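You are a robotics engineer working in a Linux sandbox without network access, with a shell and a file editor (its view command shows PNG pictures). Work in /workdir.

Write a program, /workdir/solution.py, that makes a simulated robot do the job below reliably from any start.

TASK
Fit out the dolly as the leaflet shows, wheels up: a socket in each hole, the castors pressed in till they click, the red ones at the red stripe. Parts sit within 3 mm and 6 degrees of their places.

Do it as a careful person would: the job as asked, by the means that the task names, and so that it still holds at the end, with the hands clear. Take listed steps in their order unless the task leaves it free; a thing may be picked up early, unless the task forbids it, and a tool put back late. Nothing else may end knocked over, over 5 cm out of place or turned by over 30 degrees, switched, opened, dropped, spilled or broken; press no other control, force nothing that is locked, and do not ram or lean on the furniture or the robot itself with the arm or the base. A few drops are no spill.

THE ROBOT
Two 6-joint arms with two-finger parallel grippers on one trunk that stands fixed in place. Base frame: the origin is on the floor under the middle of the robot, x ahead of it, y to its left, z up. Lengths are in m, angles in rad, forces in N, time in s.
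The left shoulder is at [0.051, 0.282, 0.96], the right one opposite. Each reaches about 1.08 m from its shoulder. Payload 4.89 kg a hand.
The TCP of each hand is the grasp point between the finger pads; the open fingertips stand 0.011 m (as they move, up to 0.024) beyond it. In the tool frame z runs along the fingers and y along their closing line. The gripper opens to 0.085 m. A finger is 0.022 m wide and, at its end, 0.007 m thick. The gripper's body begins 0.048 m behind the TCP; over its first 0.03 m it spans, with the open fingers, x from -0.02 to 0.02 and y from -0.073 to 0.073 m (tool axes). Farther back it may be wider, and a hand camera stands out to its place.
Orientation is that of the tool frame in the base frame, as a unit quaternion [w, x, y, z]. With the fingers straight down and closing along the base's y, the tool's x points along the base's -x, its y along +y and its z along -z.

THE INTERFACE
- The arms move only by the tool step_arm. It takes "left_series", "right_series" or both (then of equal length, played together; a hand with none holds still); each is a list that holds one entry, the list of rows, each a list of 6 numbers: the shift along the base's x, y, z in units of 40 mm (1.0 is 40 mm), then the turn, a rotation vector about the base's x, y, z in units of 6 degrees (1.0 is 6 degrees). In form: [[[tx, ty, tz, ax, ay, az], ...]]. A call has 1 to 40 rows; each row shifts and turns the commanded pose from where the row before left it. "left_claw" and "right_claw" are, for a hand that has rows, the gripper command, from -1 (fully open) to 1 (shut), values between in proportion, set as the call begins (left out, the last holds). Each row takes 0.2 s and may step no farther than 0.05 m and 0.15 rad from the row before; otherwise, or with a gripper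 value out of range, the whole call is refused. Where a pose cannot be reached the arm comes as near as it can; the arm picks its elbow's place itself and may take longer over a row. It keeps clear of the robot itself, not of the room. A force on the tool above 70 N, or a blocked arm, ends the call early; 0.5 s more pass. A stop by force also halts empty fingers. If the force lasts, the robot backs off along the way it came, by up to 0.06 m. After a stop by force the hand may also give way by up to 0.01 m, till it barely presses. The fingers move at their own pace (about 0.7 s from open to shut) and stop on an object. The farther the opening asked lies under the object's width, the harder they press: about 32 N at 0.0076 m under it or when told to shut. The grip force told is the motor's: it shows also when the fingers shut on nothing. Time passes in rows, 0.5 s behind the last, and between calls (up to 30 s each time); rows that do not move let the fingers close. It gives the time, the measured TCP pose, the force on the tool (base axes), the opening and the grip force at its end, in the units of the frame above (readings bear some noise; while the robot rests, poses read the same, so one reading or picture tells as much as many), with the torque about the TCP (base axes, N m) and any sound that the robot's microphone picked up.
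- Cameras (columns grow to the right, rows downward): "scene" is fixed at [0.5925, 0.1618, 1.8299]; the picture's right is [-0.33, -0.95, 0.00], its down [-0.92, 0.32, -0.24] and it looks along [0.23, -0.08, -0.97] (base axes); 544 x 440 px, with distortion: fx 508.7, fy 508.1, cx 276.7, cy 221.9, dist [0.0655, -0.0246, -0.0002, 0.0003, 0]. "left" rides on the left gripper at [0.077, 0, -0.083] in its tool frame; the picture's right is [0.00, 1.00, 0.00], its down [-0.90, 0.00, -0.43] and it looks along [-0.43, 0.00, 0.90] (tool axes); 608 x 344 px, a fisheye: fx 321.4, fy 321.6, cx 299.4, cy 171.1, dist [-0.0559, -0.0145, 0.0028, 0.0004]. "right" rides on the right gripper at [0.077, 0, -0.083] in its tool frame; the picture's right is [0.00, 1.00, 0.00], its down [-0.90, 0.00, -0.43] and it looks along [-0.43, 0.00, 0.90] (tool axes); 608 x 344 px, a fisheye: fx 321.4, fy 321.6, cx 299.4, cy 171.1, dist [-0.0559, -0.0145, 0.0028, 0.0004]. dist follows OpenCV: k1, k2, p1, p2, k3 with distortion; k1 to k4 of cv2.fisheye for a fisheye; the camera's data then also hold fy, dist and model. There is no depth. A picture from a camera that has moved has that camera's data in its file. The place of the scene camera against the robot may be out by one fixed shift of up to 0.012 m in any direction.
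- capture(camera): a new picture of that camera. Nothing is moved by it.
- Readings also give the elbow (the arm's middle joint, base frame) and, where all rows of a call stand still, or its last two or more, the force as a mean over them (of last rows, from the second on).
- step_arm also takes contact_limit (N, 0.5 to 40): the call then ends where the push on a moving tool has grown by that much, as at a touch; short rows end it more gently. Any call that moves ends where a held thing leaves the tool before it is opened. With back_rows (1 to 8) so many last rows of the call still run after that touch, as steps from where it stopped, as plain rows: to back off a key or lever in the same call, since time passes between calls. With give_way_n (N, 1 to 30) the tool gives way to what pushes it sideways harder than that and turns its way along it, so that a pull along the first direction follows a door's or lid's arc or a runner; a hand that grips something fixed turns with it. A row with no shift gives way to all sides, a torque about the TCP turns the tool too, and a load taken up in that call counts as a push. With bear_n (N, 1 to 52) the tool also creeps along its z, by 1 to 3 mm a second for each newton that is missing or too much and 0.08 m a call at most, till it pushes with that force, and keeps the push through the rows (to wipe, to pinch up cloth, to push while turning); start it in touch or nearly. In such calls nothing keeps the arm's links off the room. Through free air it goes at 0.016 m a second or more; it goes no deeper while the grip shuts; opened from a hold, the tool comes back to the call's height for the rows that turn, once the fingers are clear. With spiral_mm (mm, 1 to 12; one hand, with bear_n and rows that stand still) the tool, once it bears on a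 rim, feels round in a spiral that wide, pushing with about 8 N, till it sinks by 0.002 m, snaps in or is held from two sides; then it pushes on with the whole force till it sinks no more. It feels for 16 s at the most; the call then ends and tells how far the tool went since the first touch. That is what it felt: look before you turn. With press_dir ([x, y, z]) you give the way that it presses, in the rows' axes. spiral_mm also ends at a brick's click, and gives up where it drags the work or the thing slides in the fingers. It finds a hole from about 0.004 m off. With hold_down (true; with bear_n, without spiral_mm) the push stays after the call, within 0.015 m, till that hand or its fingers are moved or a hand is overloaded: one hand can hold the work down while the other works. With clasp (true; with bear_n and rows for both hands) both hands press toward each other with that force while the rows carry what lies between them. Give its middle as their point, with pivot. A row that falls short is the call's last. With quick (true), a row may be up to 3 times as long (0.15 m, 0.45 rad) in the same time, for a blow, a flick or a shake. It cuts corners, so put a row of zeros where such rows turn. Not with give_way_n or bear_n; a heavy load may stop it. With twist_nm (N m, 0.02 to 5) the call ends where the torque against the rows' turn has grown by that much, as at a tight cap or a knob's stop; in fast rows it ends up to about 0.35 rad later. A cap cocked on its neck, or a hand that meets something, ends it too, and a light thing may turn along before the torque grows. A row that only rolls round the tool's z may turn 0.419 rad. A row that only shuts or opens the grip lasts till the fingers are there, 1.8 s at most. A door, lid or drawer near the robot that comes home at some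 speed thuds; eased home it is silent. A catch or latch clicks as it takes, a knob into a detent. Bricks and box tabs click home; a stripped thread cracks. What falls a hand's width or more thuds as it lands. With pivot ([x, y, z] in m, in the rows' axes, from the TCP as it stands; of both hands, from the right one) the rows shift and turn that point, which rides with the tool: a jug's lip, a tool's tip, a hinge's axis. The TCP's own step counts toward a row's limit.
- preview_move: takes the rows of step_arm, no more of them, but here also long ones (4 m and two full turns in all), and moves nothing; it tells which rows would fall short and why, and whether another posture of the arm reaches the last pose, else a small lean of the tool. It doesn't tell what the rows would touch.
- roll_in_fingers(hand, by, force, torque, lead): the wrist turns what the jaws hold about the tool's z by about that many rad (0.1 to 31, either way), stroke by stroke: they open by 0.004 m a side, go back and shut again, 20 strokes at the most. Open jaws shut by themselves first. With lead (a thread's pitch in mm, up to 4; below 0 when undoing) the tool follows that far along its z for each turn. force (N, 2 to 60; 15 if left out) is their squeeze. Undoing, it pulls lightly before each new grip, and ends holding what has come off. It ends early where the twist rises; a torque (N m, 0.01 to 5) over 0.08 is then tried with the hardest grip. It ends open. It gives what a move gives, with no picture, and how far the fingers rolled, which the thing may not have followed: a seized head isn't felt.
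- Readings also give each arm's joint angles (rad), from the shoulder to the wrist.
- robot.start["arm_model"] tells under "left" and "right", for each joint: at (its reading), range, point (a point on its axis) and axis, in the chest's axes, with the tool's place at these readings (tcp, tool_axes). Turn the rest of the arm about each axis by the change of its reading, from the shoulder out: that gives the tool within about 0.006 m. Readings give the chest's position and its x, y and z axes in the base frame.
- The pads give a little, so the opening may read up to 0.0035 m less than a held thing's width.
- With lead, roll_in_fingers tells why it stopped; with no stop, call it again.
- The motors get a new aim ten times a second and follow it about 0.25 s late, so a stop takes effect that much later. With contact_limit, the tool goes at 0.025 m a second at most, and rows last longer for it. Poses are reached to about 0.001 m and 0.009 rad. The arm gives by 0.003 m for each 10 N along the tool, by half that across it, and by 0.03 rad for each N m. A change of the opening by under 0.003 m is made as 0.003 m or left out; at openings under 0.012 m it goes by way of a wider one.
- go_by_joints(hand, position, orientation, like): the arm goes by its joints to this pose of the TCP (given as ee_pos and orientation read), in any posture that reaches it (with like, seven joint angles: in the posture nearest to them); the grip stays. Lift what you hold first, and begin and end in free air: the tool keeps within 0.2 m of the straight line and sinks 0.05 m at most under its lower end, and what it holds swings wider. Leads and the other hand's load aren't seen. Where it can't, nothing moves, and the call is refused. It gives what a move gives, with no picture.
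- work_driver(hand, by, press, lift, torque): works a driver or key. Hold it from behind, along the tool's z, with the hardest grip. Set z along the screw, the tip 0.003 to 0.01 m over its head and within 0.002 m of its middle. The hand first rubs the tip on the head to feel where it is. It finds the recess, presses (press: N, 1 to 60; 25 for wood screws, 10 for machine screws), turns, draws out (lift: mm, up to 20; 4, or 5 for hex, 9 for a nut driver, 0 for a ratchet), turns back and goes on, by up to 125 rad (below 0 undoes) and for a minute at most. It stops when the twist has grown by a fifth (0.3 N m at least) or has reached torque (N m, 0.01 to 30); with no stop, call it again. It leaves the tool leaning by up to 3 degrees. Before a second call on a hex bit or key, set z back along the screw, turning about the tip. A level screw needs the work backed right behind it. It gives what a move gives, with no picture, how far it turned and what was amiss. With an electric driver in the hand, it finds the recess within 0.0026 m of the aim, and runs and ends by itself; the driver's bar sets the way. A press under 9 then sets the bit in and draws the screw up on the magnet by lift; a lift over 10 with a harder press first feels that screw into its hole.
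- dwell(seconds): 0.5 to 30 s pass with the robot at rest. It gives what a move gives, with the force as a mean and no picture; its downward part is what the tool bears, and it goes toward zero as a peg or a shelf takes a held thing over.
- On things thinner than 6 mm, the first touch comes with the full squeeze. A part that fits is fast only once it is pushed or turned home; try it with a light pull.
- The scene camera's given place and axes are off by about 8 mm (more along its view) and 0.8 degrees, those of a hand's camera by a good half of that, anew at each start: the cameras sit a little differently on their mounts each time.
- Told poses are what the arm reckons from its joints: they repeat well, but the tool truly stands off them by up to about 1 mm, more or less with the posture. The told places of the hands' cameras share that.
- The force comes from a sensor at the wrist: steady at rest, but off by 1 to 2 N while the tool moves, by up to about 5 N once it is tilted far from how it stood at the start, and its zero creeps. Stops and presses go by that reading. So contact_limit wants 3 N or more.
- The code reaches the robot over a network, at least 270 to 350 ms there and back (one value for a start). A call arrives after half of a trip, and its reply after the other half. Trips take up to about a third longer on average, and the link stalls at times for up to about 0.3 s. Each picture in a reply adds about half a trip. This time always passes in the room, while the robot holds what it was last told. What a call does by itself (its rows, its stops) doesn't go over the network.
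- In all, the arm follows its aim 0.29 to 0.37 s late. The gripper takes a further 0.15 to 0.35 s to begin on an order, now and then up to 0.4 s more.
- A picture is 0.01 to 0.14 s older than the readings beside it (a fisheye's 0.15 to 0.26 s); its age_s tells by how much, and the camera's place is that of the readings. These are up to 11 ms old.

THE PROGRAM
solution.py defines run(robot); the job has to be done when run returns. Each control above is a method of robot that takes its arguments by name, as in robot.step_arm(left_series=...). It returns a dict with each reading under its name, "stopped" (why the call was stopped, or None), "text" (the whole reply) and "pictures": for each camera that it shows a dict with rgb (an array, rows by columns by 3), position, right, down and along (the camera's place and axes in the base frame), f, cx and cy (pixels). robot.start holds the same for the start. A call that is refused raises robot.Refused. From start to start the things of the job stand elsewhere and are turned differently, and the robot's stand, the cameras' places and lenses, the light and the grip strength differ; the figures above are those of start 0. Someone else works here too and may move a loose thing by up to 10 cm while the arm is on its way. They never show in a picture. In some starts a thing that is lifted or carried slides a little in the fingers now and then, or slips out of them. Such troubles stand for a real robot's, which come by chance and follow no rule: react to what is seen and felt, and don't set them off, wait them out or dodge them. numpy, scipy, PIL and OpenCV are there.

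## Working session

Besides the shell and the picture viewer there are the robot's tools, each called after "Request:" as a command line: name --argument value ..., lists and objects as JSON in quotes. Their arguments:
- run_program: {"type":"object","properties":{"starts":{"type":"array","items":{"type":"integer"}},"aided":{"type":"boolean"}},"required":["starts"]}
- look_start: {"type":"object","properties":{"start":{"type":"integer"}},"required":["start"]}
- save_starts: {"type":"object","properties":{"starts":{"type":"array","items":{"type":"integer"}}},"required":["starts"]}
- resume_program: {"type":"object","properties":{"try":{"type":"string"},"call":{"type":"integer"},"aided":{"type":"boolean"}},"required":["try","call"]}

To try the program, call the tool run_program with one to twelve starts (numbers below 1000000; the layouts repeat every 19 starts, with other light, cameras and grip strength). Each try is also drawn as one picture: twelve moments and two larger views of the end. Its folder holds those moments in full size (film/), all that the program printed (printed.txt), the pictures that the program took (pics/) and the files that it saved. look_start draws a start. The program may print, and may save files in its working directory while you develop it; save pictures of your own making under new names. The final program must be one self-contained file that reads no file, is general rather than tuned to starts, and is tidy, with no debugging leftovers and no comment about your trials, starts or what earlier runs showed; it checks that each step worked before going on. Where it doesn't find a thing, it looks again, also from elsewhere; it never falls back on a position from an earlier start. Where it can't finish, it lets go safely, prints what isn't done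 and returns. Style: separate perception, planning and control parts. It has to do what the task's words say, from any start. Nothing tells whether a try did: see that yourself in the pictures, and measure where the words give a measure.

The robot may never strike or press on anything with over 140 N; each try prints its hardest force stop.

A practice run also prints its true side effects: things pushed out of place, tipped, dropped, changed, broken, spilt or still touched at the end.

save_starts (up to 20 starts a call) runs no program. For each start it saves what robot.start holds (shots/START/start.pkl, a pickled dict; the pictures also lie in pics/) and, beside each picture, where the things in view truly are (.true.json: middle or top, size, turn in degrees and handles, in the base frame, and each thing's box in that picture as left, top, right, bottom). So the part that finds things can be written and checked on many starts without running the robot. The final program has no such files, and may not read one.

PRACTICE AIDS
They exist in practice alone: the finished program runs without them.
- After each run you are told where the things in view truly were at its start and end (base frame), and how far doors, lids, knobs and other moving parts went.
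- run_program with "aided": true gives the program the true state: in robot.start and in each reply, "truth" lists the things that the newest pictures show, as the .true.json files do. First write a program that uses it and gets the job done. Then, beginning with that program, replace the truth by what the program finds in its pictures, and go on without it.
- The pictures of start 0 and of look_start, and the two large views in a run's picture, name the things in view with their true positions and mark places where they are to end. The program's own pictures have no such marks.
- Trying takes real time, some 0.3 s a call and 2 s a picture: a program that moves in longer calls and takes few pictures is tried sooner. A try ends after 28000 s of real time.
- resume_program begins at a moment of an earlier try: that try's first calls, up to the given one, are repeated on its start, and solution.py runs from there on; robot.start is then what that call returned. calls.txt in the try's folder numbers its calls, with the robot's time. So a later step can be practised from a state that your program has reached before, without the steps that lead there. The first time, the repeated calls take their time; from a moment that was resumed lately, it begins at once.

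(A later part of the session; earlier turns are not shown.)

```bash
cd /workdir; ls; wc -l src/*.py dev/*.py; cat build.sh; cat src/a_models.py
```

```text
build.sh
dev
pics
runs
shots
solution.py
src
start0
v
   370 src/a_models.py
   580 src/b_perception.py
   393 src/c_planning.py
   107 src/d_control.py
   374 src/e_job.py
    52 dev/base.py
    23 dev/cam0.py
    24 dev/collect.py
   131 dev/eng0.py
   109 dev/exp7.py
    66 dev/hook.py
    35 dev/m1.py
    36 dev/m2.py
    54 dev/m3.py
    48 dev/models0.py
    14 dev/sheet.py
  1824 dev/sol.py
     9 dev/t_board.py
    28 dev/t_cal.py
    14 dev/t_close.py
    43 dev/t_col.py
    20 dev/t_find.py
    11 dev/t_leaf.py
    27 dev/t_plan.py
    18 dev/t_shots.py
     9 dev/t_show.py
     8 dev/t_top.py
    17 dev/t_why.py
  4444 total
#!/bin/sh
# joins the modules into solution.py; extra files given as arguments are appended
cd /workdir
cat src/[a-e]_*.py > dev/sol.py
cat dev/sol.py "$@" > solution.py
"""Fit out the box dolly: a socket into each hole of the deck, then the grey and the red castors.

The file has five parts:
  models      the shapes of the board, the kit and the hand
  perception  finds the board and the parts in the pictures and measures their poses
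  planning    kinematics, clearances, paths, and the grasps that bring a part to its place
  control     moves one arm
  the job     takes the leaflet's steps in their order and checks each of them

Lengths are in metres, angles in radians, forces in newtons. A pose is a 4 x 4 matrix.
"""
from dataclasses import dataclass, field
from functools import cached_property, lru_cache
from itertools import product

import cv2
import numpy as np
from scipy.spatial import ConvexHull, cKDTree
from scipy.spatial.transform import Rotation

# =====================================================================================
# Models
# =====================================================================================

X, Y, Z = np.eye(3)
DEGREE = np.pi / 180
RANDOM = np.random.default_rng(0)


def length(vectors):
    return np.sqrt((vectors * vectors).sum(-1))


def unit(vectors):
    return vectors / np.maximum(length(vectors), 1e-12)[..., None]


def frame(rotation=np.eye(3), place=(0, 0, 0)):
    rotation, place = np.asarray(rotation), np.asarray(place)
    pose = np.zeros(np.broadcast_shapes(rotation.shape[:-2], place.shape[:-1]) + (4, 4))
    pose[..., :3, :3], pose[..., :3, 3], pose[..., 3, 3] = rotation, place, 1
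    return pose


def shift(offset):
    return frame(place=offset)


def turn(axis, angle=1.0):
    """Turn about an axis through the origin; without an angle the axis is a rotation vector."""
    vectors = np.asarray(axis) * np.asarray(angle, float)[..., None]
    matrices = Rotation.from_rotvec(vectors.reshape(-1, 3)).as_matrix()
    return frame(matrices.reshape(vectors.shape + (3,)))


def twist(steps, centre=np.zeros(3)):
    """A shift (first three numbers) and a turn about the centre (last three)."""
    return shift(steps[..., :3] + centre) @ turn(steps[..., 3:]) @ shift(-centre)


def inverse(pose):
    back = np.swapaxes(pose[..., :3, :3], -1, -2)
    return frame(back, -(back @ pose[..., :3, 3:])[..., 0])


def moved(pose, points):
    """Points (n x 3) as one pose or each of many poses carries them."""
    return points @ np.swapaxes(pose[..., :3, :3], -1, -2) + pose[..., None, :3, 3]


def spot(pose, point):
    """One point as one pose or each of many poses carries it."""
    return pose[..., :3, :3] @ point + pose[..., :3, 3]


def turn_between(first, second):
    """The rotation vector, in the outer frame, that turns the first pose like the second."""
    change = second[..., :3, :3] @ np.swapaxes(first[..., :3, :3], -1, -2)
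    return Rotation.from_matrix(change.reshape(-1, 3, 3)).as_rotvec().reshape(change.shape[:-1])


def tilt(direction):
    return np.arccos(np.clip(direction[..., 2], -1, 1))


def even_points(count):
    """Points that cover the unit square evenly, however many of the first ones are taken."""
    return (0.5 + np.arange(count)[:, None] * np.array([0.75487767, 0.56984029])) % 1


def even_directions(count):
    height = 1 - (2 * np.arange(count) + 1) / count
    around = np.arange(count) * np.pi * (3 - np.sqrt(5))
    return np.c_[np.sqrt(1 - height ** 2)[:, None] * np.c_[np.cos(around), np.sin(around)], height]


def block(x, y, z):
    """An upright box, as its low and its high corner."""
    return np.sort([x, y, z], axis=1).T.astype(float)


def corners(box):
    return np.array(list(product(*box.T)))


def box_gaps(points, boxes):
    """Signed distance of the points from each box; the boxes run along the first axis."""
    boxes = boxes.astype(np.float32).reshape(boxes.shape + (1,) * (points.ndim - 1))
    x, y, z = (np.maximum(boxes[:, 0, axis] - values, values - boxes[:, 1, axis])
               for axis, values in enumerate(np.moveaxis(points, -1, 0).astype(np.float32, order="C")))
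    outside = np.sqrt(sum(np.maximum(beyond, 0) ** 2 for beyond in (x, y, z)))
    return outside + np.minimum(np.maximum(np.maximum(x, y), z), 0)


def lathe(profile, sides, centre=(0, 0, 0), axis=2):
    """Corners of a round body with the given (radius, height) rings."""
    around = np.arange(sides) * 2 * np.pi / sides
    rings = [np.c_[radius * np.cos(around), radius * np.sin(around), np.full(sides, height)]
             for radius, height in profile]
    return np.concatenate(rings)[:, [0, 1, 2] if axis == 2 else [0, 2, 1]] + centre


def prism(outline, across):
    return np.array([(x, y, z) for x, z in outline for y in across])


GREEN, WOOD, RED, GREY, DARK, STEEL, WHITE, HOLE, BENCH, UNKNOWN = range(10)


class Solid:
    """A convex piece of one colour, with sample points along its edges."""

    def __init__(self, points, colour, creased=True, spacing=0.002):
        hull = ConvexHull(points)
        self.corners, self.colour, self.faces = points, colour, points[hull.simplices]
        self.planes = np.unique(hull.equations.round(6) + 0.0, axis=0)
        self.middle = (points.min(0) + points.max(0)) / 2
        self.radius = length(points - self.middle).max()

        face, corner = np.nonzero(hull.neighbors > np.arange(len(self.faces))[:, None])
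        sides = hull.equations[np.c_[face, hull.neighbors[face, corner]]]
        bend = (sides[:, 0, :3] * sides[:, 1, :3]).sum(1)
        start = self.faces[face, (corner + 1) % 3]
        along = self.faces[face, (corner + 2) % 3] - start
        counts = np.maximum(1, np.round(length(along) / spacing)).astype(int) * (bend < 1 - 1e-6)
        edge = np.repeat(np.arange(len(counts)), counts)
        share = (np.arange(len(edge)) - (np.cumsum(counts) - counts)[edge] + 0.5) / counts[edge]
        self.edge_points = start[edge] + share[:, None] * along[edge]
        self.edge_tangents = unit(along[edge])
        self.edge_sides = sides[edge]
        self.edge_creased = (bend[edge] < 0.55) & creased

    def entry(self, origins, rays):
        """How far along its unit direction each ray enters; infinite where it misses."""
        reach = np.full(len(rays), np.inf)
        to_middle = self.middle - origins
        near = (to_middle ** 2).sum(-1) - (to_middle * rays).sum(-1) ** 2 < self.radius ** 2
        if near.any():
            origins = origins if origins.ndim == 1 else origins[near]
            slope = rays[near] @ self.planes[:, :3].T + 1e-12
            meeting = -(origins @ self.planes[:, :3].T + self.planes[:, 3]) / slope
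            enter = np.where(slope < 0, meeting, -np.inf).max(1)
            leave = np.where(slope > 0, meeting, np.inf).min(1)
            reach[near] = np.where((enter < leave) & (enter > 0), enter, np.inf)
        return reach


class Shape:
    """A rigid thing made of convex pieces."""

    SIGHT_DIRECTIONS = even_directions(240)
    SIGHT_POINTS = 240

    def __init__(self, solids):
        self.solids = solids
        self.corners = np.concatenate([solid.corners for solid in solids])
        self.middle = (self.corners.min(0) + self.corners.max(0)) / 2
        self.radius = length(self.corners - self.middle).max()
        self.edge_points = np.concatenate([solid.edge_points for solid in solids])
        self.edge_tangents = np.concatenate([solid.edge_tangents for solid in solids])
        self.edge_sides = np.concatenate([solid.edge_sides for solid in solids])
        self.edge_creased = np.concatenate([solid.edge_creased for solid in solids])

    def cast(self, origins, rays):
        """Distance to the first piece that each ray meets, and that piece's colour."""
        reach = np.array([solid.entry(origins, rays) for solid in self.solids])
        return reach.min(0), np.array([solid.colour for solid in self.solids])[reach.argmin(0)]

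    def hides(self, eye, points):
        return self.cast(eye, unit(points - eye))[0] < length(points - eye) - 0.0005

    def outline(self, eye):
        """Indices of the edge points that show as edges from there."""
        facing = self.edge_sides @ np.append(eye, 1) > 0
        shown = np.nonzero((facing[:, 0] != facing[:, 1]) | (facing[:, 0] & self.edge_creased))[0]
        return shown[~self.hides(eye, self.edge_points[shown])]

    @cached_property
    def skin(self):
        """Points about 4 mm apart that stand for the shape in checks of clearance."""
        points = self.edge_points[np.argsort(-length(self.edge_points - self.middle))]
        return points[np.unique(np.floor(points / 0.004), axis=0, return_index=True)[1]]

    @cached_property
    def sights(self):
        """For each sight direction: points spread over what shows, their colours, and its area."""
        points, colours, areas = [], [], []
        for direction in self.SIGHT_DIRECTIONS:
            axes = np.linalg.svd(direction[None])[2][1:]
            flat = self.corners @ axes.T
            size = np.ptp(flat, axis=0)
            origins = (flat.min(0) + even_points(4 * self.SIGHT_POINTS) * size) @ axes + direction
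            reach, colour = self.cast(origins, np.broadcast_to(-direction, origins.shape))
            hits = np.nonzero(np.isfinite(reach))[0]
            areas.append(size.prod() * len(hits) / len(origins))
            hits = np.resize(hits, self.SIGHT_POINTS)
            points.append(origins[hits] - reach[hits, None] * direction)
            colours.append(colour[hits])
        return np.array(points, np.float32), np.array(colours), np.array(areas)


def hole_mouth(centre, radius):
    return Solid(lathe([(radius, 0), (radius, 0.0001)], 24, centre), HOLE, False, 0.003)


# The board's frame: origin on the mat under the deck's middle, x to the right, y away from the
# robot. The deck's frame is the same, but with x toward the red stripe.
SIGNS = list(product((-1, 1), (1, -1)))
MAT_BLOCK = block((-0.43, 0.43), (-0.17, 0.17), (-0.012, 0))
DECK_BLOCK = block((-0.145, 0.145), (-0.1, 0.1), (0, 0.028))
STRIPE_BLOCK = block((0.122, 0.141), (-0.045, 0.045), (0.028, 0.0281))
RACK_BLOCKS = [block((side * (x - 0.022), side * (x + 0.022)), (-0.08, 0.07), (0, height))
               for x, height in ((0.215, 0.01), (0.31, 0.03)) for side in (-1, 1)]
STOP_BLOCKS = [block(sx * np.array(x), sy * np.array(y), (0, 0.005)) for sx, sy in SIGNS
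               for x, y in (((0.114, 0.136), (0.101, 0.111)), ((0.146, 0.156), (0.069, 0.091)))]
DECK_HOLES = np.array([(0.108 * sx, 0.066 * sy, 0.028) for sx, sy in SIGNS])
SOCKET_RACK_HOLES = np.array([(0.215 * sx, 0.045 * sy - 0.005, 0.01) for sx, sy in SIGNS])
CASTOR_RACK_HOLES = np.array([(0.31 * sx, 0.045 * sy - 0.005, 0.03) for sx, sy in SIGNS])
HOLES = np.r_[DECK_HOLES, SOCKET_RACK_HOLES, CASTOR_RACK_HOLES]
BENCH_BLOCK = block((-0.65, 0.57), (-0.205, 0.7), (-0.7, -0.012))
FIXED_BLOCKS = np.array([BENCH_BLOCK, MAT_BLOCK, DECK_BLOCK] + RACK_BLOCKS + STOP_BLOCKS)
KEEP_OUT_BLOCKS = np.array([block((-0.27, 0.27), (0.19, 0.5), (-0.1, 0.12)),  # the leaflet's foot
                            block((-0.27, 0.27), (0.225, 0.5), (0.1, 0.28)),  # its top leans back
                            block((-0.65, 0.6), (0.34, 0.7), (-0.1, 0.12)),  # stores at the back
                            block((-1.0, -0.64), (-1.0, 1.0), (-0.7, 1.5))])  # the side wall

BOARD = Shape([Solid(corners(MAT_BLOCK), GREEN, spacing=0.01)]
              + [Solid(corners(box), WOOD, spacing=0.005) for box in RACK_BLOCKS + STOP_BLOCKS]
              + [hole_mouth(centre, 0.0083) for centre in SOCKET_RACK_HOLES]
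              + [hole_mouth(centre, 0.0052) for centre in CASTOR_RACK_HOLES])
BENCH_TOP = Shape([Solid(corners(block((-0.6, 0.55), (-0.2, 0.19), (-0.03, -0.012))), BENCH, spacing=1)])
DECK = Shape([Solid(corners(DECK_BLOCK), WOOD, spacing=0.005),
              Solid(corners(STRIPE_BLOCK), RED, False, 0.004)]
             + [hole_mouth(centre, 0.0078) for centre in DECK_HOLES])

# A part's frame: origin on the face that it sits on, z up. A castor's wheel trails along x.
FLANGE_RADIUS, FLANGE_HEIGHT, BODY_RADIUS, BODY_LENGTH = 0.014, 0.009, 0.0075, 0.021
WHEEL_CENTRE, WHEEL_RADIUS = np.array([0.013, 0, 0.04]), 0.025
FORK_WIDTH, STEM_RADIUS, STEM_LENGTH = 0.032, 0.005, 0.0265


def socket_shape():
    return Shape([
        Solid(lathe([(FLANGE_RADIUS, 0), (FLANGE_RADIUS, FLANGE_HEIGHT)], 40), WHITE),
        Solid(lathe([(BODY_RADIUS, -BODY_LENGTH), (BODY_RADIUS, 0.001)], 24), WHITE),
        hole_mouth((0, 0, FLANGE_HEIGHT), 0.0062)])


def castor_shape(colour):
    tyre = [(WHEEL_RADIUS - inset, side * half) for side in (-1, 1)
            for inset, half in ((0.002, 0.01), (0.0006, 0.0094), (0, 0.008))]
    tip = [(STEM_RADIUS, 0.005), (0.0043, 0.0024), (0.0022, 0.0005), (0.0005, 0)]
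    stem = [(STEM_RADIUS, 0.001)] + [(radius, rise - STEM_LENGTH) for radius, rise in tip]
    fork = [(-0.0136, 0.009), (0.0157, 0.009), (0.0217, 0.0423), (0.0169, 0.0479), (0.0069, 0.0469)]
    lever = [(0.0153, 0.008), (0.0147, 0.012), (0.0492, 0.0172), (0.0498, 0.0132)]
    solids = [Solid(lathe(tyre, 40, WHEEL_CENTRE, axis=1), colour, False),
              Solid(lathe([(0.016, -0.0106), (0.016, 0.0106)], 32, WHEEL_CENTRE, axis=1), DARK),
              Solid(lathe([(0.016, 0.0027), (0.016, 0.009)], 32), STEEL),
              Solid(lathe([(0.0124, 0), (0.0124, 0.0035)], 32), STEEL, False),
              Solid(lathe(stem, 20), STEEL, False),
              Solid(corners(block((-0.0136, 0.0157), (-0.0158, 0.0158), (0.009, 0.012))), STEEL, False)]
    solids += [Solid(prism(fork, side * (FORK_WIDTH / 2 - np.array([0, 0.003]))), STEEL, False)
               for side in (-1, 1)]
    if colour == RED:
        solids.append(Solid(prism(lever, (-0.0087, 0.0087)), RED))
    return Shape(solids)


@dataclass(frozen=True, eq=False)
class Kind:
    """A kind of part: its mark is the colour, and the centre the point, that it is spotted by."""
    name: str
    count: int
    shape: Shape
    mark: int
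    centre: np.ndarray
    shank: float

    def discord(self, first, second):
        """How far two poses of such a part lie apart; a socket's turn does not count."""
        landmarks = np.array([self.centre, 0 * Z, -self.shank * Z])
        return length(moved(first, landmarks) - moved(second, landmarks)).max(-1)

    def is_shown_by(self, reading, strictness=1.0):
        """A socket has few edges, all clear; a castor's steel mirrors what lies round it."""
        edges, colours = reading.edges / strictness, reading.colours / strictness
        return edges > (0.52 if self is SOCKET else 0.35) and colours > 0.15 and edges + colours > 0.7


SOCKET = Kind("socket", 4, socket_shape(), WHITE, FLANGE_HEIGHT / 2 * Z, BODY_LENGTH)
GREY_CASTOR = Kind("grey castor", 2, castor_shape(GREY), GREY, WHEEL_CENTRE, STEM_LENGTH)
RED_CASTOR = Kind("red castor", 2, castor_shape(RED), RED, WHEEL_CENTRE, STEM_LENGTH)


@dataclass(eq=False)
class Part:
    """One part of the kit, with the views that show it. A held part is posed in the tool's frame."""
    kind: Kind
    pose: np.ndarray
    views: list = field(default_factory=list)

    @property
    def centre(self):
        return spot(self.pose, self.kind.centre)


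# The hand, in the tool's frame.
WIDE_OPEN = 0.085
CAMERA_MOUNT = frame(unit(np.array([[0, 1, 0], [-0.9028, 0, -0.43], [-0.43, 0, 0.9028]])).T,
                     (0.077, 0, -0.083))


def fingertip(opening):
    """How far beyond the tool's origin the fingers end; they swing forward as they shut."""
    return np.sqrt(0.0575 ** 2 - (opening / 2 - 0.0055) ** 2) - 0.033


@lru_cache(maxsize=None)
def hand_blocks(millimetres):
    """Boxes round the +y half of the hand at that opening, the pad first."""
    y, z = millimetres / 2000, fingertip(millimetres / 1000)
    return np.array([block((-0.011, 0.011), (y, y + 0.007), (z - 0.0375, z)),
                     block((-0.009, 0.009), (y + 0.005, y + 0.0135), (z - 0.04, z - 0.006)),
                     block((-0.015, 0.015), (y, y + 0.031), (z - 0.056, z - 0.037)),
                     block((-0.02, 0.02), (0, max(0.065, y + 0.031)), (-0.1, z - 0.052)),
                     block((-0.038, 0.038), (0, 0.038), (-0.2, -0.098)),
                     block((0.038, 0.096), (0, 0.015), (-0.12, -0.078)),
                     block((-0.054, -0.03), (0, 0.015), (-0.117, -0.079))])


def both_halves(boxes):
    return [corners(box) * (1, side, 1) for box in boxes for side in (-1, 1)]


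@lru_cache(maxsize=None)
def hand_corners(millimetres):
    return np.concatenate(both_halves(hand_blocks(millimetres)))


@lru_cache(maxsize=None)
def pad_shape(millimetres):
    return Shape([Solid(points, GREY) for points in both_halves(hand_blocks(millimetres)[:1])])


@lru_cache(maxsize=None)
def finger_shape(millimetres):
    """All that the fingers may cover in their own camera's picture."""
    margin = np.array([[-0.0015, -0.0005, 0], [0.0015, 0.002, 0.0015]])
    boxes = hand_blocks(millimetres)[:4] + margin
    return Shape([Solid(points, DARK, spacing=0.1) for points in both_halves(boxes)])
```

```bash
cd /workdir; cat src/b_perception.py
```

```text
# =====================================================================================
# Perception
# =====================================================================================

class Camera:
    """A lens and, for a hand's camera, its best known place on the tool."""

    def __init__(self, picture):
        self.focal = np.array([picture["f"], picture["fy"]], np.float32)
        self.middle = np.array([picture["cx"], picture["cy"]], np.float32)
        self.size = np.array(picture["rgb"].shape[1::-1])
        self.fisheye = picture["model"] == "fisheye"
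        self.bend = [float(k) for k in picture["dist"]]
        self.mount = CAMERA_MOUNT
        self.mat_hue = np.zeros(3, np.float32)

    def spread(self, angle):
        """How far from the middle, in focal lengths, a ray at that angle to the axis lands."""
        k = self.bend
        if self.fisheye:
            square = angle * angle
            return angle * (1 + square * (k[0] + square * (k[1] + square * (k[2] + square * k[3]))))
        square = np.tan(angle) ** 2
        return np.tan(angle) * (1 + square * (k[0] + square * (k[1] + square * k[4])))

    def pixels(self, points):
        aside = np.hypot(points[..., 0], points[..., 1]) + 1e-9
        angle = np.minimum(np.arctan2(aside, points[..., 2]), 1.4 if self.fisheye else 0.8)
        return points[..., :2] * (self.spread(angle) / aside)[..., None] * self.focal + self.middle

    def covers(self, pixels, margin):
        return ((pixels > margin) & (pixels < self.size - 1 - margin)).all(-1)

    @cached_property
    def rays(self):
        """The direction of every pixel of the picture at half size, row after row."""
        rows, columns = np.indices(self.size[::-1] // 2).reshape(2, -1)
        flat = (2 * np.c_[columns, rows] + 0.5 - self.middle) / self.focal
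        angles = np.linspace(0, 1.4, 700)
        angle = np.interp(length(flat), self.spread(angles), angles)
        return np.c_[unit(flat) * np.sin(angle)[:, None], np.cos(angle)]


def sample(image, pixels):
    """An image's values between its pixels; zero outside."""
    pixels = pixels.astype(np.float32).reshape(-1, pixels.shape[-2], 2)
    strips = [cv2.remap(image, pixels[first:first + 30000], None, cv2.INTER_LINEAR)
              for first in range(0, len(pixels), 30000)]
    return np.concatenate(strips)


class View:
    """A picture with the pose of the tool that carried its camera: as told, and as found."""

    def __init__(self, camera, picture, tool_place=None, opening=WIDE_OPEN):
        u, _, vt = np.linalg.svd(np.array([picture[axis] for axis in ("right", "down", "along")]).T)
        self.told = frame(u @ vt, picture["position"]) @ inverse(CAMERA_MOUNT)
        if tool_place is not None:
            self.told[:3, 3] = tool_place
        self.camera, self.tool, self.millimetres = camera, self.told, round(opening * 1000)
        self.rgb = picture["rgb"]

    @property
    def pose(self):
        return self.tool @ self.camera.mount

    @cached_property
    def tones(self):
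        return cv2.GaussianBlur(np.sqrt(self.rgb.astype(np.float32) / 255), (0, 0), 0.6)

    @cached_property
    def greenness(self):
        """1 on the mat, -1 on other things."""
        red, green, blue = cv2.split(cv2.GaussianBlur(self.rgb.astype(np.float32), (0, 0), 0.8) + 6)
        return np.clip((green / np.maximum(red, blue) - 1.08) / 0.07, -1, 1)

    @cached_property
    def hues(self):
        """At half size, the logarithms of red to green, of blue to green, and of green."""
        small = cv2.resize(self.rgb.astype(np.float32), None, fx=0.5, fy=0.5,
                           interpolation=cv2.INTER_AREA)
        red, green, blue = cv2.split(np.log(small + 6))
        return np.dstack([red - green, blue - green, green])

    def pixels(self, points):
        return self.camera.pixels(moved(inverse(self.pose), points))

    def shown_edges(self, shape, pose, screens):
        """Indices of the shape's edge points in this picture; screens are (shape, pose) pairs."""
        eye = self.pose[:3, 3]
        shown = shape.outline(spot(inverse(pose), eye))
        shown = shown[self.camera.covers(self.pixels(moved(pose, shape.edge_points[shown])), 7)]
        if shape is not pad_shape(self.millimetres):
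            screens = [*screens, (finger_shape(self.millimetres), self.tool)]
        for screen, screen_pose in screens:
            if screen is not shape or not np.allclose(screen_pose, pose, atol=0.02):
                back = inverse(screen_pose)
                shown = shown[~screen.hides(spot(back, eye),
                                            moved(back @ pose, shape.edge_points[shown]))]
        return shown

    def match_edges(self, points, tangents, reach, image):
        """Look across each edge (in the camera's frame) for the picture's edge within `reach`.

        Gives the directions across, the distances in pixels, and how clear each edge is (0 to 1).
        """
        pixels = self.camera.pixels(points)
        along = unit(self.camera.pixels(points + 1e-4 * tangents) - pixels)
        across = along[:, ::-1] * (-1, 1)
        steps = np.arange(-reach - 1, reach + 1.1, 0.5)
        tracks = pixels[:, None] + steps[:, None] * across[:, None]
        profile = np.mean([sample(image, tracks + k * along[:, None]) for k in (-1, 0, 1)], 0)
        slope = length((profile[:, 2:] - profile[:, :-2]).reshape(len(points), len(steps) - 2, -1))
        peak = (slope[:, 1:-1] >= slope[:, 2:]) & (slope[:, 1:-1] > slope[:, :-2])
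        merit = peak * np.minimum(slope[:, 1:-1], 0.08) * np.exp(-(steps[2:-2] / reach) ** 2)
        best, every = merit.argmax(1), np.arange(len(points))
        before, top, after = (slope[every, best + k] for k in range(3))
        between = 0.25 * (before - after) / np.minimum(before - 2 * top + after, -1e-9)
        clearness = np.clip((top - 0.012) / 0.04, 0, 1) * peak.any(1)
        return across, steps[2:-2][best] + np.clip(between, -0.5, 0.5), clearness


def fit_edges(targets, arrange, spread, reaches, screens=(), green_only=False):
    """Find the numbers, expected within `spread` of zero, that lay the shapes on their edges.

    Targets are (view, shape) pairs; arrange(numbers) gives each shape's pose in its camera's frame.
    Returns the numbers and, per target, the count of edge points shown and of those borne out.
    """
    spread = np.maximum(spread, 1e-7)
    numbers = np.zeros(len(spread))
    for reach in reaches:
        poses = arrange(numbers)
        rates = np.array([arrange(numbers + 1e-6 * step) - poses
                          for step in np.eye(len(spread))])[:, :, :3] / 1e-6
        rows, misses, weights = [np.zeros((0, len(spread)))], [[]], [[]]
        counts = np.zeros(len(targets), int)
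        for k, ((view, shape), pose) in enumerate(zip(targets, poses)):
            shown = view.shown_edges(shape, view.pose @ pose, screens)
            counts[k] = len(shown)
            if not len(shown):
                continue
            points = moved(pose, shape.edge_points[shown])
            image = view.greenness / 10 if green_only else view.tones
            across, miss, clearness = view.match_edges(
                points, shape.edge_tangents[shown] @ pose[:3, :3].T, reach, image)
            drifts = view.camera.pixels(points + 1e-5 * np.eye(3)[:, None])
            pull = ((drifts - view.camera.pixels(points)) * across).sum(-1).T / 1e-5
            levers = pull[:, :, None] * np.c_[shape.edge_points[shown], np.ones(len(shown))][:, None]
            rows.append(levers.reshape(-1, 12) @ rates[:, k].reshape(-1, 12).T)
            misses.append(miss)
            weights.append(clearness)
        rows, misses, weights = map(np.concatenate, (rows, misses, weights))
        step = np.zeros(len(spread))
        for _ in range(8):
            trust = weights / (1 + (3 * (misses - rows @ step) / reach) ** 2) ** 2
            normal = rows.T @ (rows * trust[:, None]) + np.diag(spread ** -2.0)
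            step = np.linalg.solve(normal, rows.T @ (trust * misses) - numbers / spread ** 2)
        numbers = numbers + step
    support = np.sqrt(weights) * np.exp(-(misses - rows @ step) ** 2)
    owner = np.repeat(np.arange(len(targets)), counts)
    return numbers, counts, np.bincount(owner, support, len(targets))


def climb(score, poses, spread, rounds, centre=np.zeros(3), brood=24):
    """Random hill climbing of many poses at once. Rounds are (size of step, poses kept)."""
    for scale, kept in rounds:
        steps = RANDOM.normal(size=(len(poses), brood, 6)) * spread * scale
        steps *= np.linspace(0, 1.3, brood)[:, None]
        tried = poses[:, None] @ twist(steps, centre)
        marks = score(tried.reshape(-1, 4, 4), scale).reshape(len(poses), brood)
        order = np.argsort(-marks.max(1))[:kept]
        poses, marks = tried[order, marks[order].argmax(1)], marks[order].max(1)
    return poses, marks


def find_board(views):
    """The board's rough pose from where the pictures are green, and how well they agree."""
    grid = np.array(list(product(np.arange(-0.465, 0.47, 0.015), np.arange(-0.205, 0.21, 0.015))))
    reach, colour = Shape(BOARD.solids + DECK.solids).cast(
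        np.c_[grid, np.ones(len(grid))], np.broadcast_to(-Z, (len(grid), 3)))
    points = np.c_[grid, np.where(np.isfinite(reach), 1 - reach, 0)].astype(np.float32)
    signs = np.where(np.isfinite(reach) & (colour == GREEN), 1.0, -1.0)

    def score(poses, scale):
        chosen = slice(None, None, 5 if scale > 0.3 else 1)
        total = 0
        for view in views:
            local = moved((inverse(view.pose) @ poses).astype(np.float32), points[chosen])
            image = cv2.GaussianBlur(view.greenness, (0, 0), 1 + 8 * scale)
            total = total + sample(image, view.camera.pixels(local)) @ signs[chosen]
        return total / len(signs[chosen]) / len(views)

    guesses = np.array(list(product(np.arange(0.6, 1.11, 0.1), np.arange(-0.3, 0.31, 0.1),
                                    (0.65, 0.75, 0.85), np.array([-120, -90, -60]) * DEGREE)))
    poses = shift(guesses[:, :3]) @ turn(Z, guesses[:, 3])
    poses = poses[np.argsort(-score(poses, 1))[:30]]
    rounds = [(1, 20), (1, 14), (0.7, 10), (0.5, 8), (0.35, 4), (0.25, 3), (0.15, 2)]
    rounds += [(0.1, 1), (0.07, 1), (0.05, 1), (0.03, 1)]
    poses, marks = climb(score, poses, np.array([0.04, 0.04, 0.04, 0, 0, 0.12]), rounds)
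    return poses[0], marks[0]


def find_deck(views, board):
    """The deck's pose in its stops: the way round that puts the stripe where red shows."""
    def redness(pose):
        points = moved(pose, np.linspace(*(STRIPE_BLOCK.mean(0) + np.outer((-1, 1), 0.04 * Y)), 9))
        tones = np.concatenate([sample(view.tones, view.pixels(points))[0] for view in views])
        return (tones[:, 0] + tones[:, 2] - 2 * tones[:, 1]).sum()
    return max([board, board @ turn(Z, np.pi)], key=redness)


TOOL_SPREAD = np.array([0.0006] * 3 + [0.0012] * 3)
DECK_SPREAD = np.array([0.0007, 0.0007, 0, 0, 0, 0.005])


def calibrate(views, board, deck):
    """Measure the board, the deck and the cameras' mounts together, and correct the views.

    Returns the two poses and the share of their edges that the pictures bear out.
    """
    cameras = list(dict.fromkeys(view.camera for view in views))
    stages = [(True, (14, 10, 6), 0.02), (False, (5, 3), 0.005), (False, (5, 3, 2, 2), 0.002)]
    for stage, (green_only, reaches, doubt) in enumerate(stages):
        with_pads = stage == len(stages) - 1

        def unpack(numbers):
            steps = twist(numbers.reshape(-1, 6))
            mounts = {camera: camera.mount @ step for camera, step in zip(cameras, steps[2:])}
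            tools = [view.told @ step for view, step in zip(views, steps[2 + len(cameras):])]
            return board @ steps[0], board @ steps[0] @ inverse(board) @ deck @ steps[1], mounts, tools

        def arrange(numbers):
            new_board, new_deck, mounts, tools = unpack(numbers)
            back = inverse(np.array([mounts[view.camera] for view in views]))
            seen = back @ inverse(np.array(tools))
            return np.concatenate([seen @ new_board, seen @ new_deck] + [back] * with_pads)

        targets = [(view, shape) for shape in (BOARD, DECK) for view in views]
        targets += [(view, pad_shape(view.millimetres)) for view in views] * with_pads
        spread = np.concatenate([doubt * np.array([1, 1, 1, 0, 0, 2]), DECK_SPREAD * with_pads]
                                + [np.full(6, min(doubt, 0.006))] * len(cameras)
                                + [TOOL_SPREAD] * len(views))
        numbers, shown, borne = fit_edges(targets, arrange, spread, reaches,
                                          [(BOARD, board), (DECK, deck)], green_only)
        board, deck, mounts, tools = unpack(numbers)
        for camera in cameras:
            camera.mount = mounts[camera]
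    for view, tool in zip(views, tools):
        view.tool = tool
    for camera in cameras:
        camera.mat_hue = np.median(np.concatenate(
            [view.hues[view.greenness[::2, ::2] > 0.9] for view in views if view.camera is camera]), 0)
    return board, deck, borne[:2 * len(views)].sum() / max(shown[:2 * len(views)].sum(), 1)


# How each colour looks beside the mat: blobs of (share, middle, spread) in the terms of View.hues.
LOOKS = {
    GREEN: [(0.8, (0, 0, 0), (0.025, 0.025, 0.15)), (0.2, (0.02, 0, -0.4), (0.04, 0.04, 0.35))],
    WOOD: [(0.7, (0.42, -0.2, 0.3), (0.035, 0.06, 0.17)), (0.3, (0.4, -0.2, -0.3), (0.05, 0.09, 0.35))],
    RED: [(1, (1.12, 0.05, -0.6), (0.2, 0.08, 0.4))],
    GREY: [(0.7, (0.21, 0.17, 0.18), (0.025, 0.03, 0.17)), (0.3, (0.21, 0.12, -0.25), (0.05, 0.06, 0.35))],
    DARK: [(1, (0.24, 0.14, -0.5), (0.04, 0.04, 0.28))],
    STEEL: [(0.7, (0.22, 0.14, 0.35), (0.03, 0.04, 0.28)), (0.3, (0.24, 0.02, -0.2), (0.11, 0.11, 0.45))],
    WHITE: [(0.6, (0.22, 0.1, 0.72), (0.03, 0.03, 0.11)), (0.4, (0.23, 0.09, 0.3), (0.04, 0.05, 0.3))],
    HOLE: [(0.5, (0.22, 0.1, -0.2), (0.04, 0.05, 0.4)), (0.5, (0.33, -0.2, -0.8), (0.17, 0.22, 0.45))],
    BENCH: [(0.9, (0.21, 0.13, 0.49), (0.02, 0.025, 0.07)), (0.1, (0.2, 0.13, 0.2), (0.025, 0.03, 0.2))],
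    UNKNOWN: [(0.7, (0.23, 0.1, 0.5), (0.05, 0.08, 0.25)), (0.3, (0.35, 0, -0.3), (0.25, 0.2, 0.7))]}


class Evidence:
    """For one view, how much better each colour explains a pixel than the things known so far."""

    def __init__(self, view, screens):
        self.view = view
        self.to_camera = inverse(view.pose)
        self.depth = np.full(view.hues.shape[:2], np.inf, np.float32)
        self.expected = np.full(view.hues.shape[:2], UNKNOWN)
        for shape, pose in screens:
            self.draw(shape, pose)
        self.draw(finger_shape(view.millimetres), view.tool)
        self.depth[view.hues[..., 2] < np.log(9)] = 0
        hues = self.evenly_lit(view.hues - view.camera.mat_hue)
        self.fits = np.log(1.5 + np.array([
            sum(share / np.prod(spread) * np.exp(-0.5 * (((hues - middle) / spread) ** 2).sum(-1))
                for share, middle, spread in LOOKS[colour]) / 16 for colour in sorted(LOOKS)],
            np.float32))
        self.weigh()

    def draw(self, shape, pose):
        back = inverse(pose) @ self.view.pose
        reach, colour = shape.cast(back[:3, 3], self.view.camera.rays @ back[:3, :3].T)
        nearer = reach < self.depth.ravel()
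        self.depth.ravel()[nearer], self.expected.ravel()[nearer] = reach[nearer], colour[nearer]

    def evenly_lit(self, hues):
        """Take out broad light and shade, as the mat, the wood and the bench show them."""
        usual = np.array([LOOKS[colour][0][1] for colour in sorted(LOOKS)], np.float32)
        bare = np.isin(self.expected, (GREEN, WOOD, BENCH))
        excess, light = hues - usual[self.expected], 0
        for tolerance in ((0.1, 0.1, 0.6), (0.06, 0.06, 0.2)):
            trust = bare * np.exp(-0.5 * (((excess - light) / tolerance) ** 2).sum(-1))
            sums = np.dstack([excess * trust[..., None], trust]).astype(np.float32)
            sums = cv2.GaussianBlur(sums, (0, 0), 14)
            light = sums[..., :3] / (sums[..., 3:] + 0.03)
        return hues - light

    def weigh(self):
        known = np.take_along_axis(self.fits, self.expected[None], 0)
        self.sharp = np.clip(self.fits - known, -2.5, 2.5) / 2.5
        self.sharp[:, self.depth == 0] = 0
        self.soft = np.array([cv2.GaussianBlur(layer, (0, 0), 1.3) for layer in self.sharp])

    def explain(self, part):
        self.draw(part.kind.shape, part.pose)
        self.weigh()

    def look_up(self, points):
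        """Row and column of points in the camera's frame, and whether they could show there."""
        pixels = self.view.camera.pixels(points)
        inside = self.view.camera.covers(pixels, 1)
        column, row = np.moveaxis(((pixels + 0.5) / 2 * inside[..., None]).astype(np.int32), -1, 0)
        return row, column, inside & (length(points) < self.depth[row, column] + 0.002)

    def rate(self, shape, poses, count, sharp):
        """The evidence over the shape's image at each pose, and the area that could show."""
        points, colours, areas = shape.sights
        local = (self.to_camera @ poses).astype(np.float32)
        toward_eye = -(spot(local, shape.middle)[:, None] @ local[:, :3, :3])[:, 0]
        sight = (toward_eye @ shape.SIGHT_DIRECTIONS.T).argmax(1)
        row, column, shows = self.look_up(moved(local, points[sight, :count]))
        layers = self.sharp if sharp else self.soft
        evidence = layers[colours[sight, :count], row, column] * shows
        return evidence.mean(1) * areas[sight], shows.mean(1) * areas[sight]


NEAR_ENOUGH = 0.47


def likely_spots(kind, evidences, board):
    """Places over the bench where several views show the kind's colour, the likeliest first."""
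    grid = np.stack(np.meshgrid(np.arange(-0.58, 0.56, 0.008), np.arange(-0.2, 0.23, 0.008),
                                np.arange(0, 0.09, 0.008)), -1).reshape(-1, 3)
    grid = moved(board, grid).astype(np.float32)
    total, seen = np.zeros(len(grid)), np.zeros(len(grid))
    for evidence in evidences:
        colours = [kind.mark] if kind is SOCKET else [kind.mark, DARK]
        shown = np.maximum(evidence.sharp[colours], 0)
        shown = shown[0] + (0.5 * shown[-1] if kind is GREY_CASTOR else 0)
        middle, round_about = (cv2.GaussianBlur(shown, (0, 0), (3.5 if kind is SOCKET else 6) * size)
                               for size in (1, 3))
        shown = np.maximum(middle - round_about, 0)
        points = moved(evidence.to_camera.astype(np.float32), grid)
        row, column, shows = evidence.look_up(points)
        shows &= length(points) < NEAR_ENOUGH
        total += shows * np.sqrt(shown[row, column])
        seen += shows
    merit = total / (seen + 0.7) * (seen >= 2)
    while merit.max() > 0.13:
        place = grid[merit.argmax()]
        merit[length((grid - place) * (1, 1, 0.5)) < 0.025] = 0
        yield place


@dataclass
class Reading:
    """A part's pose, and how well the edges and the colours bear it out (0 to 1)."""
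    pose: np.ndarray
    edges: float
    colours: float
    merit: float


FREE_SPREAD = np.array([0.003] * 3 + [0.12] * 3)
UPRIGHT_SPREAD = np.array([0.003] * 3 + [0.002, 0.002, 0.12])
SEATED_SPREAD = np.array([0.0002] * 3 + [0.002, 0.002, 0.12])
HELD_SPREAD = np.array([0.0004, 0.0002, 0.0004, 0.005, 0.02, 0.005])
SEARCH_SPREAD = np.array([0.005] * 3 + [0.25] * 3)
SEARCH_ROUNDS = [(1, 90), (0.8, 60), (0.6, 45), (0.45, 32), (0.35, 24), (0.25, 18), (0.18, 12)]


def measure(kind, pose, views, screens, spread=FREE_SPREAD, axes=np.eye(4), reaches=(5, 3, 2)):
    """Fit a part to its edges; the spread is meant along the given axes of the part's frame.

    Gives its pose and, per view, the count of edge points shown and of those borne out.
    """
    def arrange(step):
        return pose @ axes @ twist(step, spot(inverse(axes), kind.centre)) @ inverse(axes)

    back = inverse(np.array([view.pose for view in views]))
    numbers, shown, borne = fit_edges([(view, kind.shape) for view in views],
                                      lambda step: back @ arrange(step), spread, reaches, screens)
    return arrange(numbers), shown, borne


def read(kind, pose, evidences, screens, **options):
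    """Measure a part near the given pose, and judge the result."""
    pose, shown, borne = measure(kind, pose, [e.view for e in evidences], screens, **options)
    evidence, area = np.sum([e.rate(kind.shape, pose[None], None, True) for e in evidences], 0)[:, 0]
    return Reading(pose, borne.sum() / max(shown.sum(), 30), evidence / max(area, 1e-4),
                   borne.sum() * 1.5e-6 + evidence - 0.2 * area)


def best_by_colour(kind, poses, evidences, spread, count):
    """Improve the poses until the colours agree with them; gives the best few that differ."""
    def score(tried, scale):
        points, sharp = (40, False) if scale > 0.4 else (120, scale < 0.2)
        return sum(evidence.rate(kind.shape, tried, points, sharp)[0] for evidence in evidences)

    poses = poses[np.argsort(-score(poses, 1))[:len(poses) // 20]]
    poses, best = climb(score, poses, spread, SEARCH_ROUNDS, kind.centre)[0], []
    while len(poses) and len(best) < count:
        best.append(poses[0])
        poses = poses[kind.discord(poses, poses[0]) > 0.005]
    return best


def views_of(place, views):
    return [view for view in views if length(view.pose[:3, 3] - place) < NEAR_ENOUGH
            and view.camera.covers(view.pixels(place[None]), 0)[0]]


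class Scene:
    """What is known of the bench: the board, the deck and the parts, all from the pictures."""

    def __init__(self, board, deck):
        self.board, self.deck, self.parts = board, deck, []

    def screens(self, without=None):
        return ([(BENCH_TOP, self.board), (BOARD, self.board), (DECK, self.deck)]
                + [(part.kind.shape, part.pose) for part in self.parts if part is not without])

    def missing(self, kind):
        return kind.count - sum(part.kind is kind for part in self.parts)

    def places(self, kind):
        """The finished poses of that kind of part, the far ones first."""
        holes = DECK_HOLES + (kind is not SOCKET) * FLANGE_HEIGHT * Z
        ends = {SOCKET: holes[:, 0] != 0, GREY_CASTOR: holes[:, 0] < 0, RED_CASTOR: holes[:, 0] > 0}
        poses = self.deck @ shift(holes[ends[kind]])
        return poses[np.argsort(-np.round((inverse(self.board) @ poses)[:, 1, 3], 1), kind="stable")]

    def seats(self, kind):
        """Where the origin of that kind of part lies when it stands in a hole."""
        if kind is SOCKET:
            return moved(self.deck, DECK_HOLES)
        return np.r_[moved(self.board, CASTOR_RACK_HOLES),
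                     moved(self.deck, DECK_HOLES + FLANGE_HEIGHT * Z)]

    def register(self, view, load=None):
        """Correct the tool's pose in a view by the board and the deck; `load` is what it holds."""
        def arrange(numbers):
            return inverse(view.told @ twist(numbers) @ view.camera.mount) @ poses

        poses = np.array([self.board, self.deck])
        held = [] if load is None else [(load.kind.shape, view.told @ load.pose)]
        numbers = fit_edges([(view, BOARD), (view, DECK)], arrange, TOOL_SPREAD, (4, 3, 2),
                            self.screens() + held)[0]
        view.tool = view.told @ twist(numbers)
        return view

    def is_covered(self, socket):
        top = spot(socket.pose, FLANGE_HEIGHT * Z)
        return any(length(part.pose[:3, 3] - top) < 0.004 for part in self.parts)

    def measure(self, part):
        """Fit a part to its views. One that is all but upright or in a hole is taken to be so."""
        kind, screens = part.kind, self.screens(without=part)
        fits = [measure(kind, part.pose, part.views, screens)]
        pose, seats = fits[0][0], self.seats(kind)
        if tilt(pose[:3, 2]) < 10 * DEGREE:
            upright = turn(Z, np.arctan2(pose[1, 0], pose[0, 0]))
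            upright[:3, 3] = spot(pose, kind.centre) - spot(upright, kind.centre)
            seat, spread = seats[length(seats - upright[:3, 3]).argmin()], UPRIGHT_SPREAD
            if length(seat - upright[:3, 3]) < 0.005:
                upright[:3, 3], spread = seat, SEATED_SPREAD
            fits.append(measure(kind, upright, part.views, screens, spread))
        part.pose = fits[-1 if fits[-1][2].sum() > 0.85 * fits[0][2].sum() else 0][0]

    def could_rest(self, kind, pose):
        """Whether a part at that pose neither lies inside the fixed things nor floats."""
        points = moved(inverse(self.board) @ pose, kind.shape.skin)
        gaps = box_gaps(points, FIXED_BLOCKS).min(0)
        gaps[length(points[:, None, :2] - HOLES[:, :2]).min(1) < 0.01] = 0
        return -0.003 < gaps.min() < 0.012

    def read_spot(self, kind, place, evidences):
        """The pose of that kind of part, lying any way, that best explains the views of a place."""
        def scattered(turns):
            places = place + RANDOM.normal(size=(len(turns), 3)) * 0.004
            return shift(places) @ turns @ shift(-kind.centre)

        def best_of(poses, known=()):
            readings = [*known, *(read(kind, pose, evidences, self.screens()) for pose in poses)]
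            return max(readings, key=lambda reading: (self.could_rest(kind, reading.pose), reading.merit))

        any_way = scattered(frame(Rotation.random(3000, random_state=RANDOM).as_matrix()))
        upright = scattered(turn(Z, np.linspace(0, 2 * np.pi, 400)))
        best = best_of(best_by_colour(kind, any_way, evidences, SEARCH_SPREAD, 4) + best_by_colour(
            kind, upright, evidences, SEARCH_SPREAD * (1, 1, 1, 0, 0, 1), 2))
        if kind is not SOCKET and 0.3 < best.edges < 0.62:
            poses = [best.pose @ shift(kind.centre) @ turn(Z, flip) @ turn(Y, angle * DEGREE)
                     @ shift(-kind.centre) for flip in (0, np.pi) for angle in range(0, 360, 8)]
            best = best_of([pose for pose in poses if self.could_rest(kind, pose)], [best])
        return best

    def update(self, views):
        """Keep the known parts that the views bear out or do not show, and find the others."""
        screens = self.screens()
        doubted = [part for part in self.parts
                   if len(views_of(part.centre, views)) > 1 and not self.is_covered(part)]
        self.parts = [part for part in self.parts if part not in doubted]
        evidences = [Evidence(view, self.screens()) for view in views]

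        def showing(place):
            near = views_of(place, views)
            return [evidence for evidence in evidences if evidence.view in near]

        def accept(kind, reading):
            if not (kind.is_shown_by(reading) and self.could_rest(kind, reading.pose)):
                return False
            part = Part(kind, reading.pose, views_of(spot(reading.pose, kind.centre), views))
            self.measure(part)
            self.parts.append(part)
            for evidence in evidences:
                evidence.explain(part)
            return True

        for part in doubted:
            reading = read(part.kind, part.pose, showing(part.centre), screens)
            TRACE("again " + part.kind.name, spot(inverse(self.board), part.centre), reading)
            if part.kind.discord(reading.pose, part.pose) < 0.004:
                accept(part.kind, reading)
        for kind in (RED_CASTOR, GREY_CASTOR, SOCKET):
            barren = []
            while self.missing(kind) and len(barren) < 6:
                place = next((place for place in likely_spots(kind, evidences, self.board)
                              if all(length(place - other) > 0.02 for other in barren)), None)
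                if place is None:
                    break
                reading = self.read_spot(kind, place, showing(place))
                TRACE(kind.name, spot(inverse(self.board), place), reading)
                if not accept(kind, reading):
                    barren.append(place)

    def confirm(self, part, view):
        """Whether a new view shows the part where it was; if so, it helps to measure it."""
        screens = self.screens(without=part)
        reading = read(part.kind, part.pose, [Evidence(view, screens)], screens,
                       spread=FREE_SPREAD / 10, reaches=(6, 3, 2))
        TRACE("confirm " + part.kind.name, part.kind.discord(reading.pose, part.pose) * 1000, reading)
        if part.kind.discord(reading.pose, part.pose) > 0.005 or not part.kind.is_shown_by(reading, 0.7):
            return False
        part.views.append(view)
        self.measure(part)
        return True

    def find_held(self, load, view):
        """The pose in the tool's frame of the part between the fingers, or None if it is unclear."""
        kind, screens = load.kind, self.screens()
        evidences = [Evidence(view, screens)]

        def read_near(pose, spread):
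            axes = frame((inverse(pose) @ view.tool)[:3, :3])
            return read(kind, pose, evidences, screens, spread=spread, axes=axes, reaches=(9, 5, 3, 2))

        best = read_near(view.tool @ load.pose, HELD_SPREAD)
        TRACE("held " + kind.name, kind.discord(best.pose, view.tool @ load.pose) * 1000, best)
        if not kind.is_shown_by(best, 0.9) or kind.discord(best.pose, view.tool @ load.pose) > 0.003:
            slides = RANDOM.normal(size=(4000, 6)) * (0.01, 0, 0.01, 0, 0.6, 0)
            poses = view.tool @ twist(slides, load.centre) @ load.pose
            others = [read_near(pose, 3 * HELD_SPREAD)
                      for pose in best_by_colour(kind, poses, evidences, SEARCH_SPREAD / 3, 4)]
            best = max([best] + others, key=lambda reading: reading.merit)
            TRACE("slid " + kind.name, kind.discord(best.pose, view.tool @ load.pose) * 1000, best)
        return inverse(view.tool) @ best.pose if kind.is_shown_by(best, 0.7) else None


def TRACE(*a): pass
```

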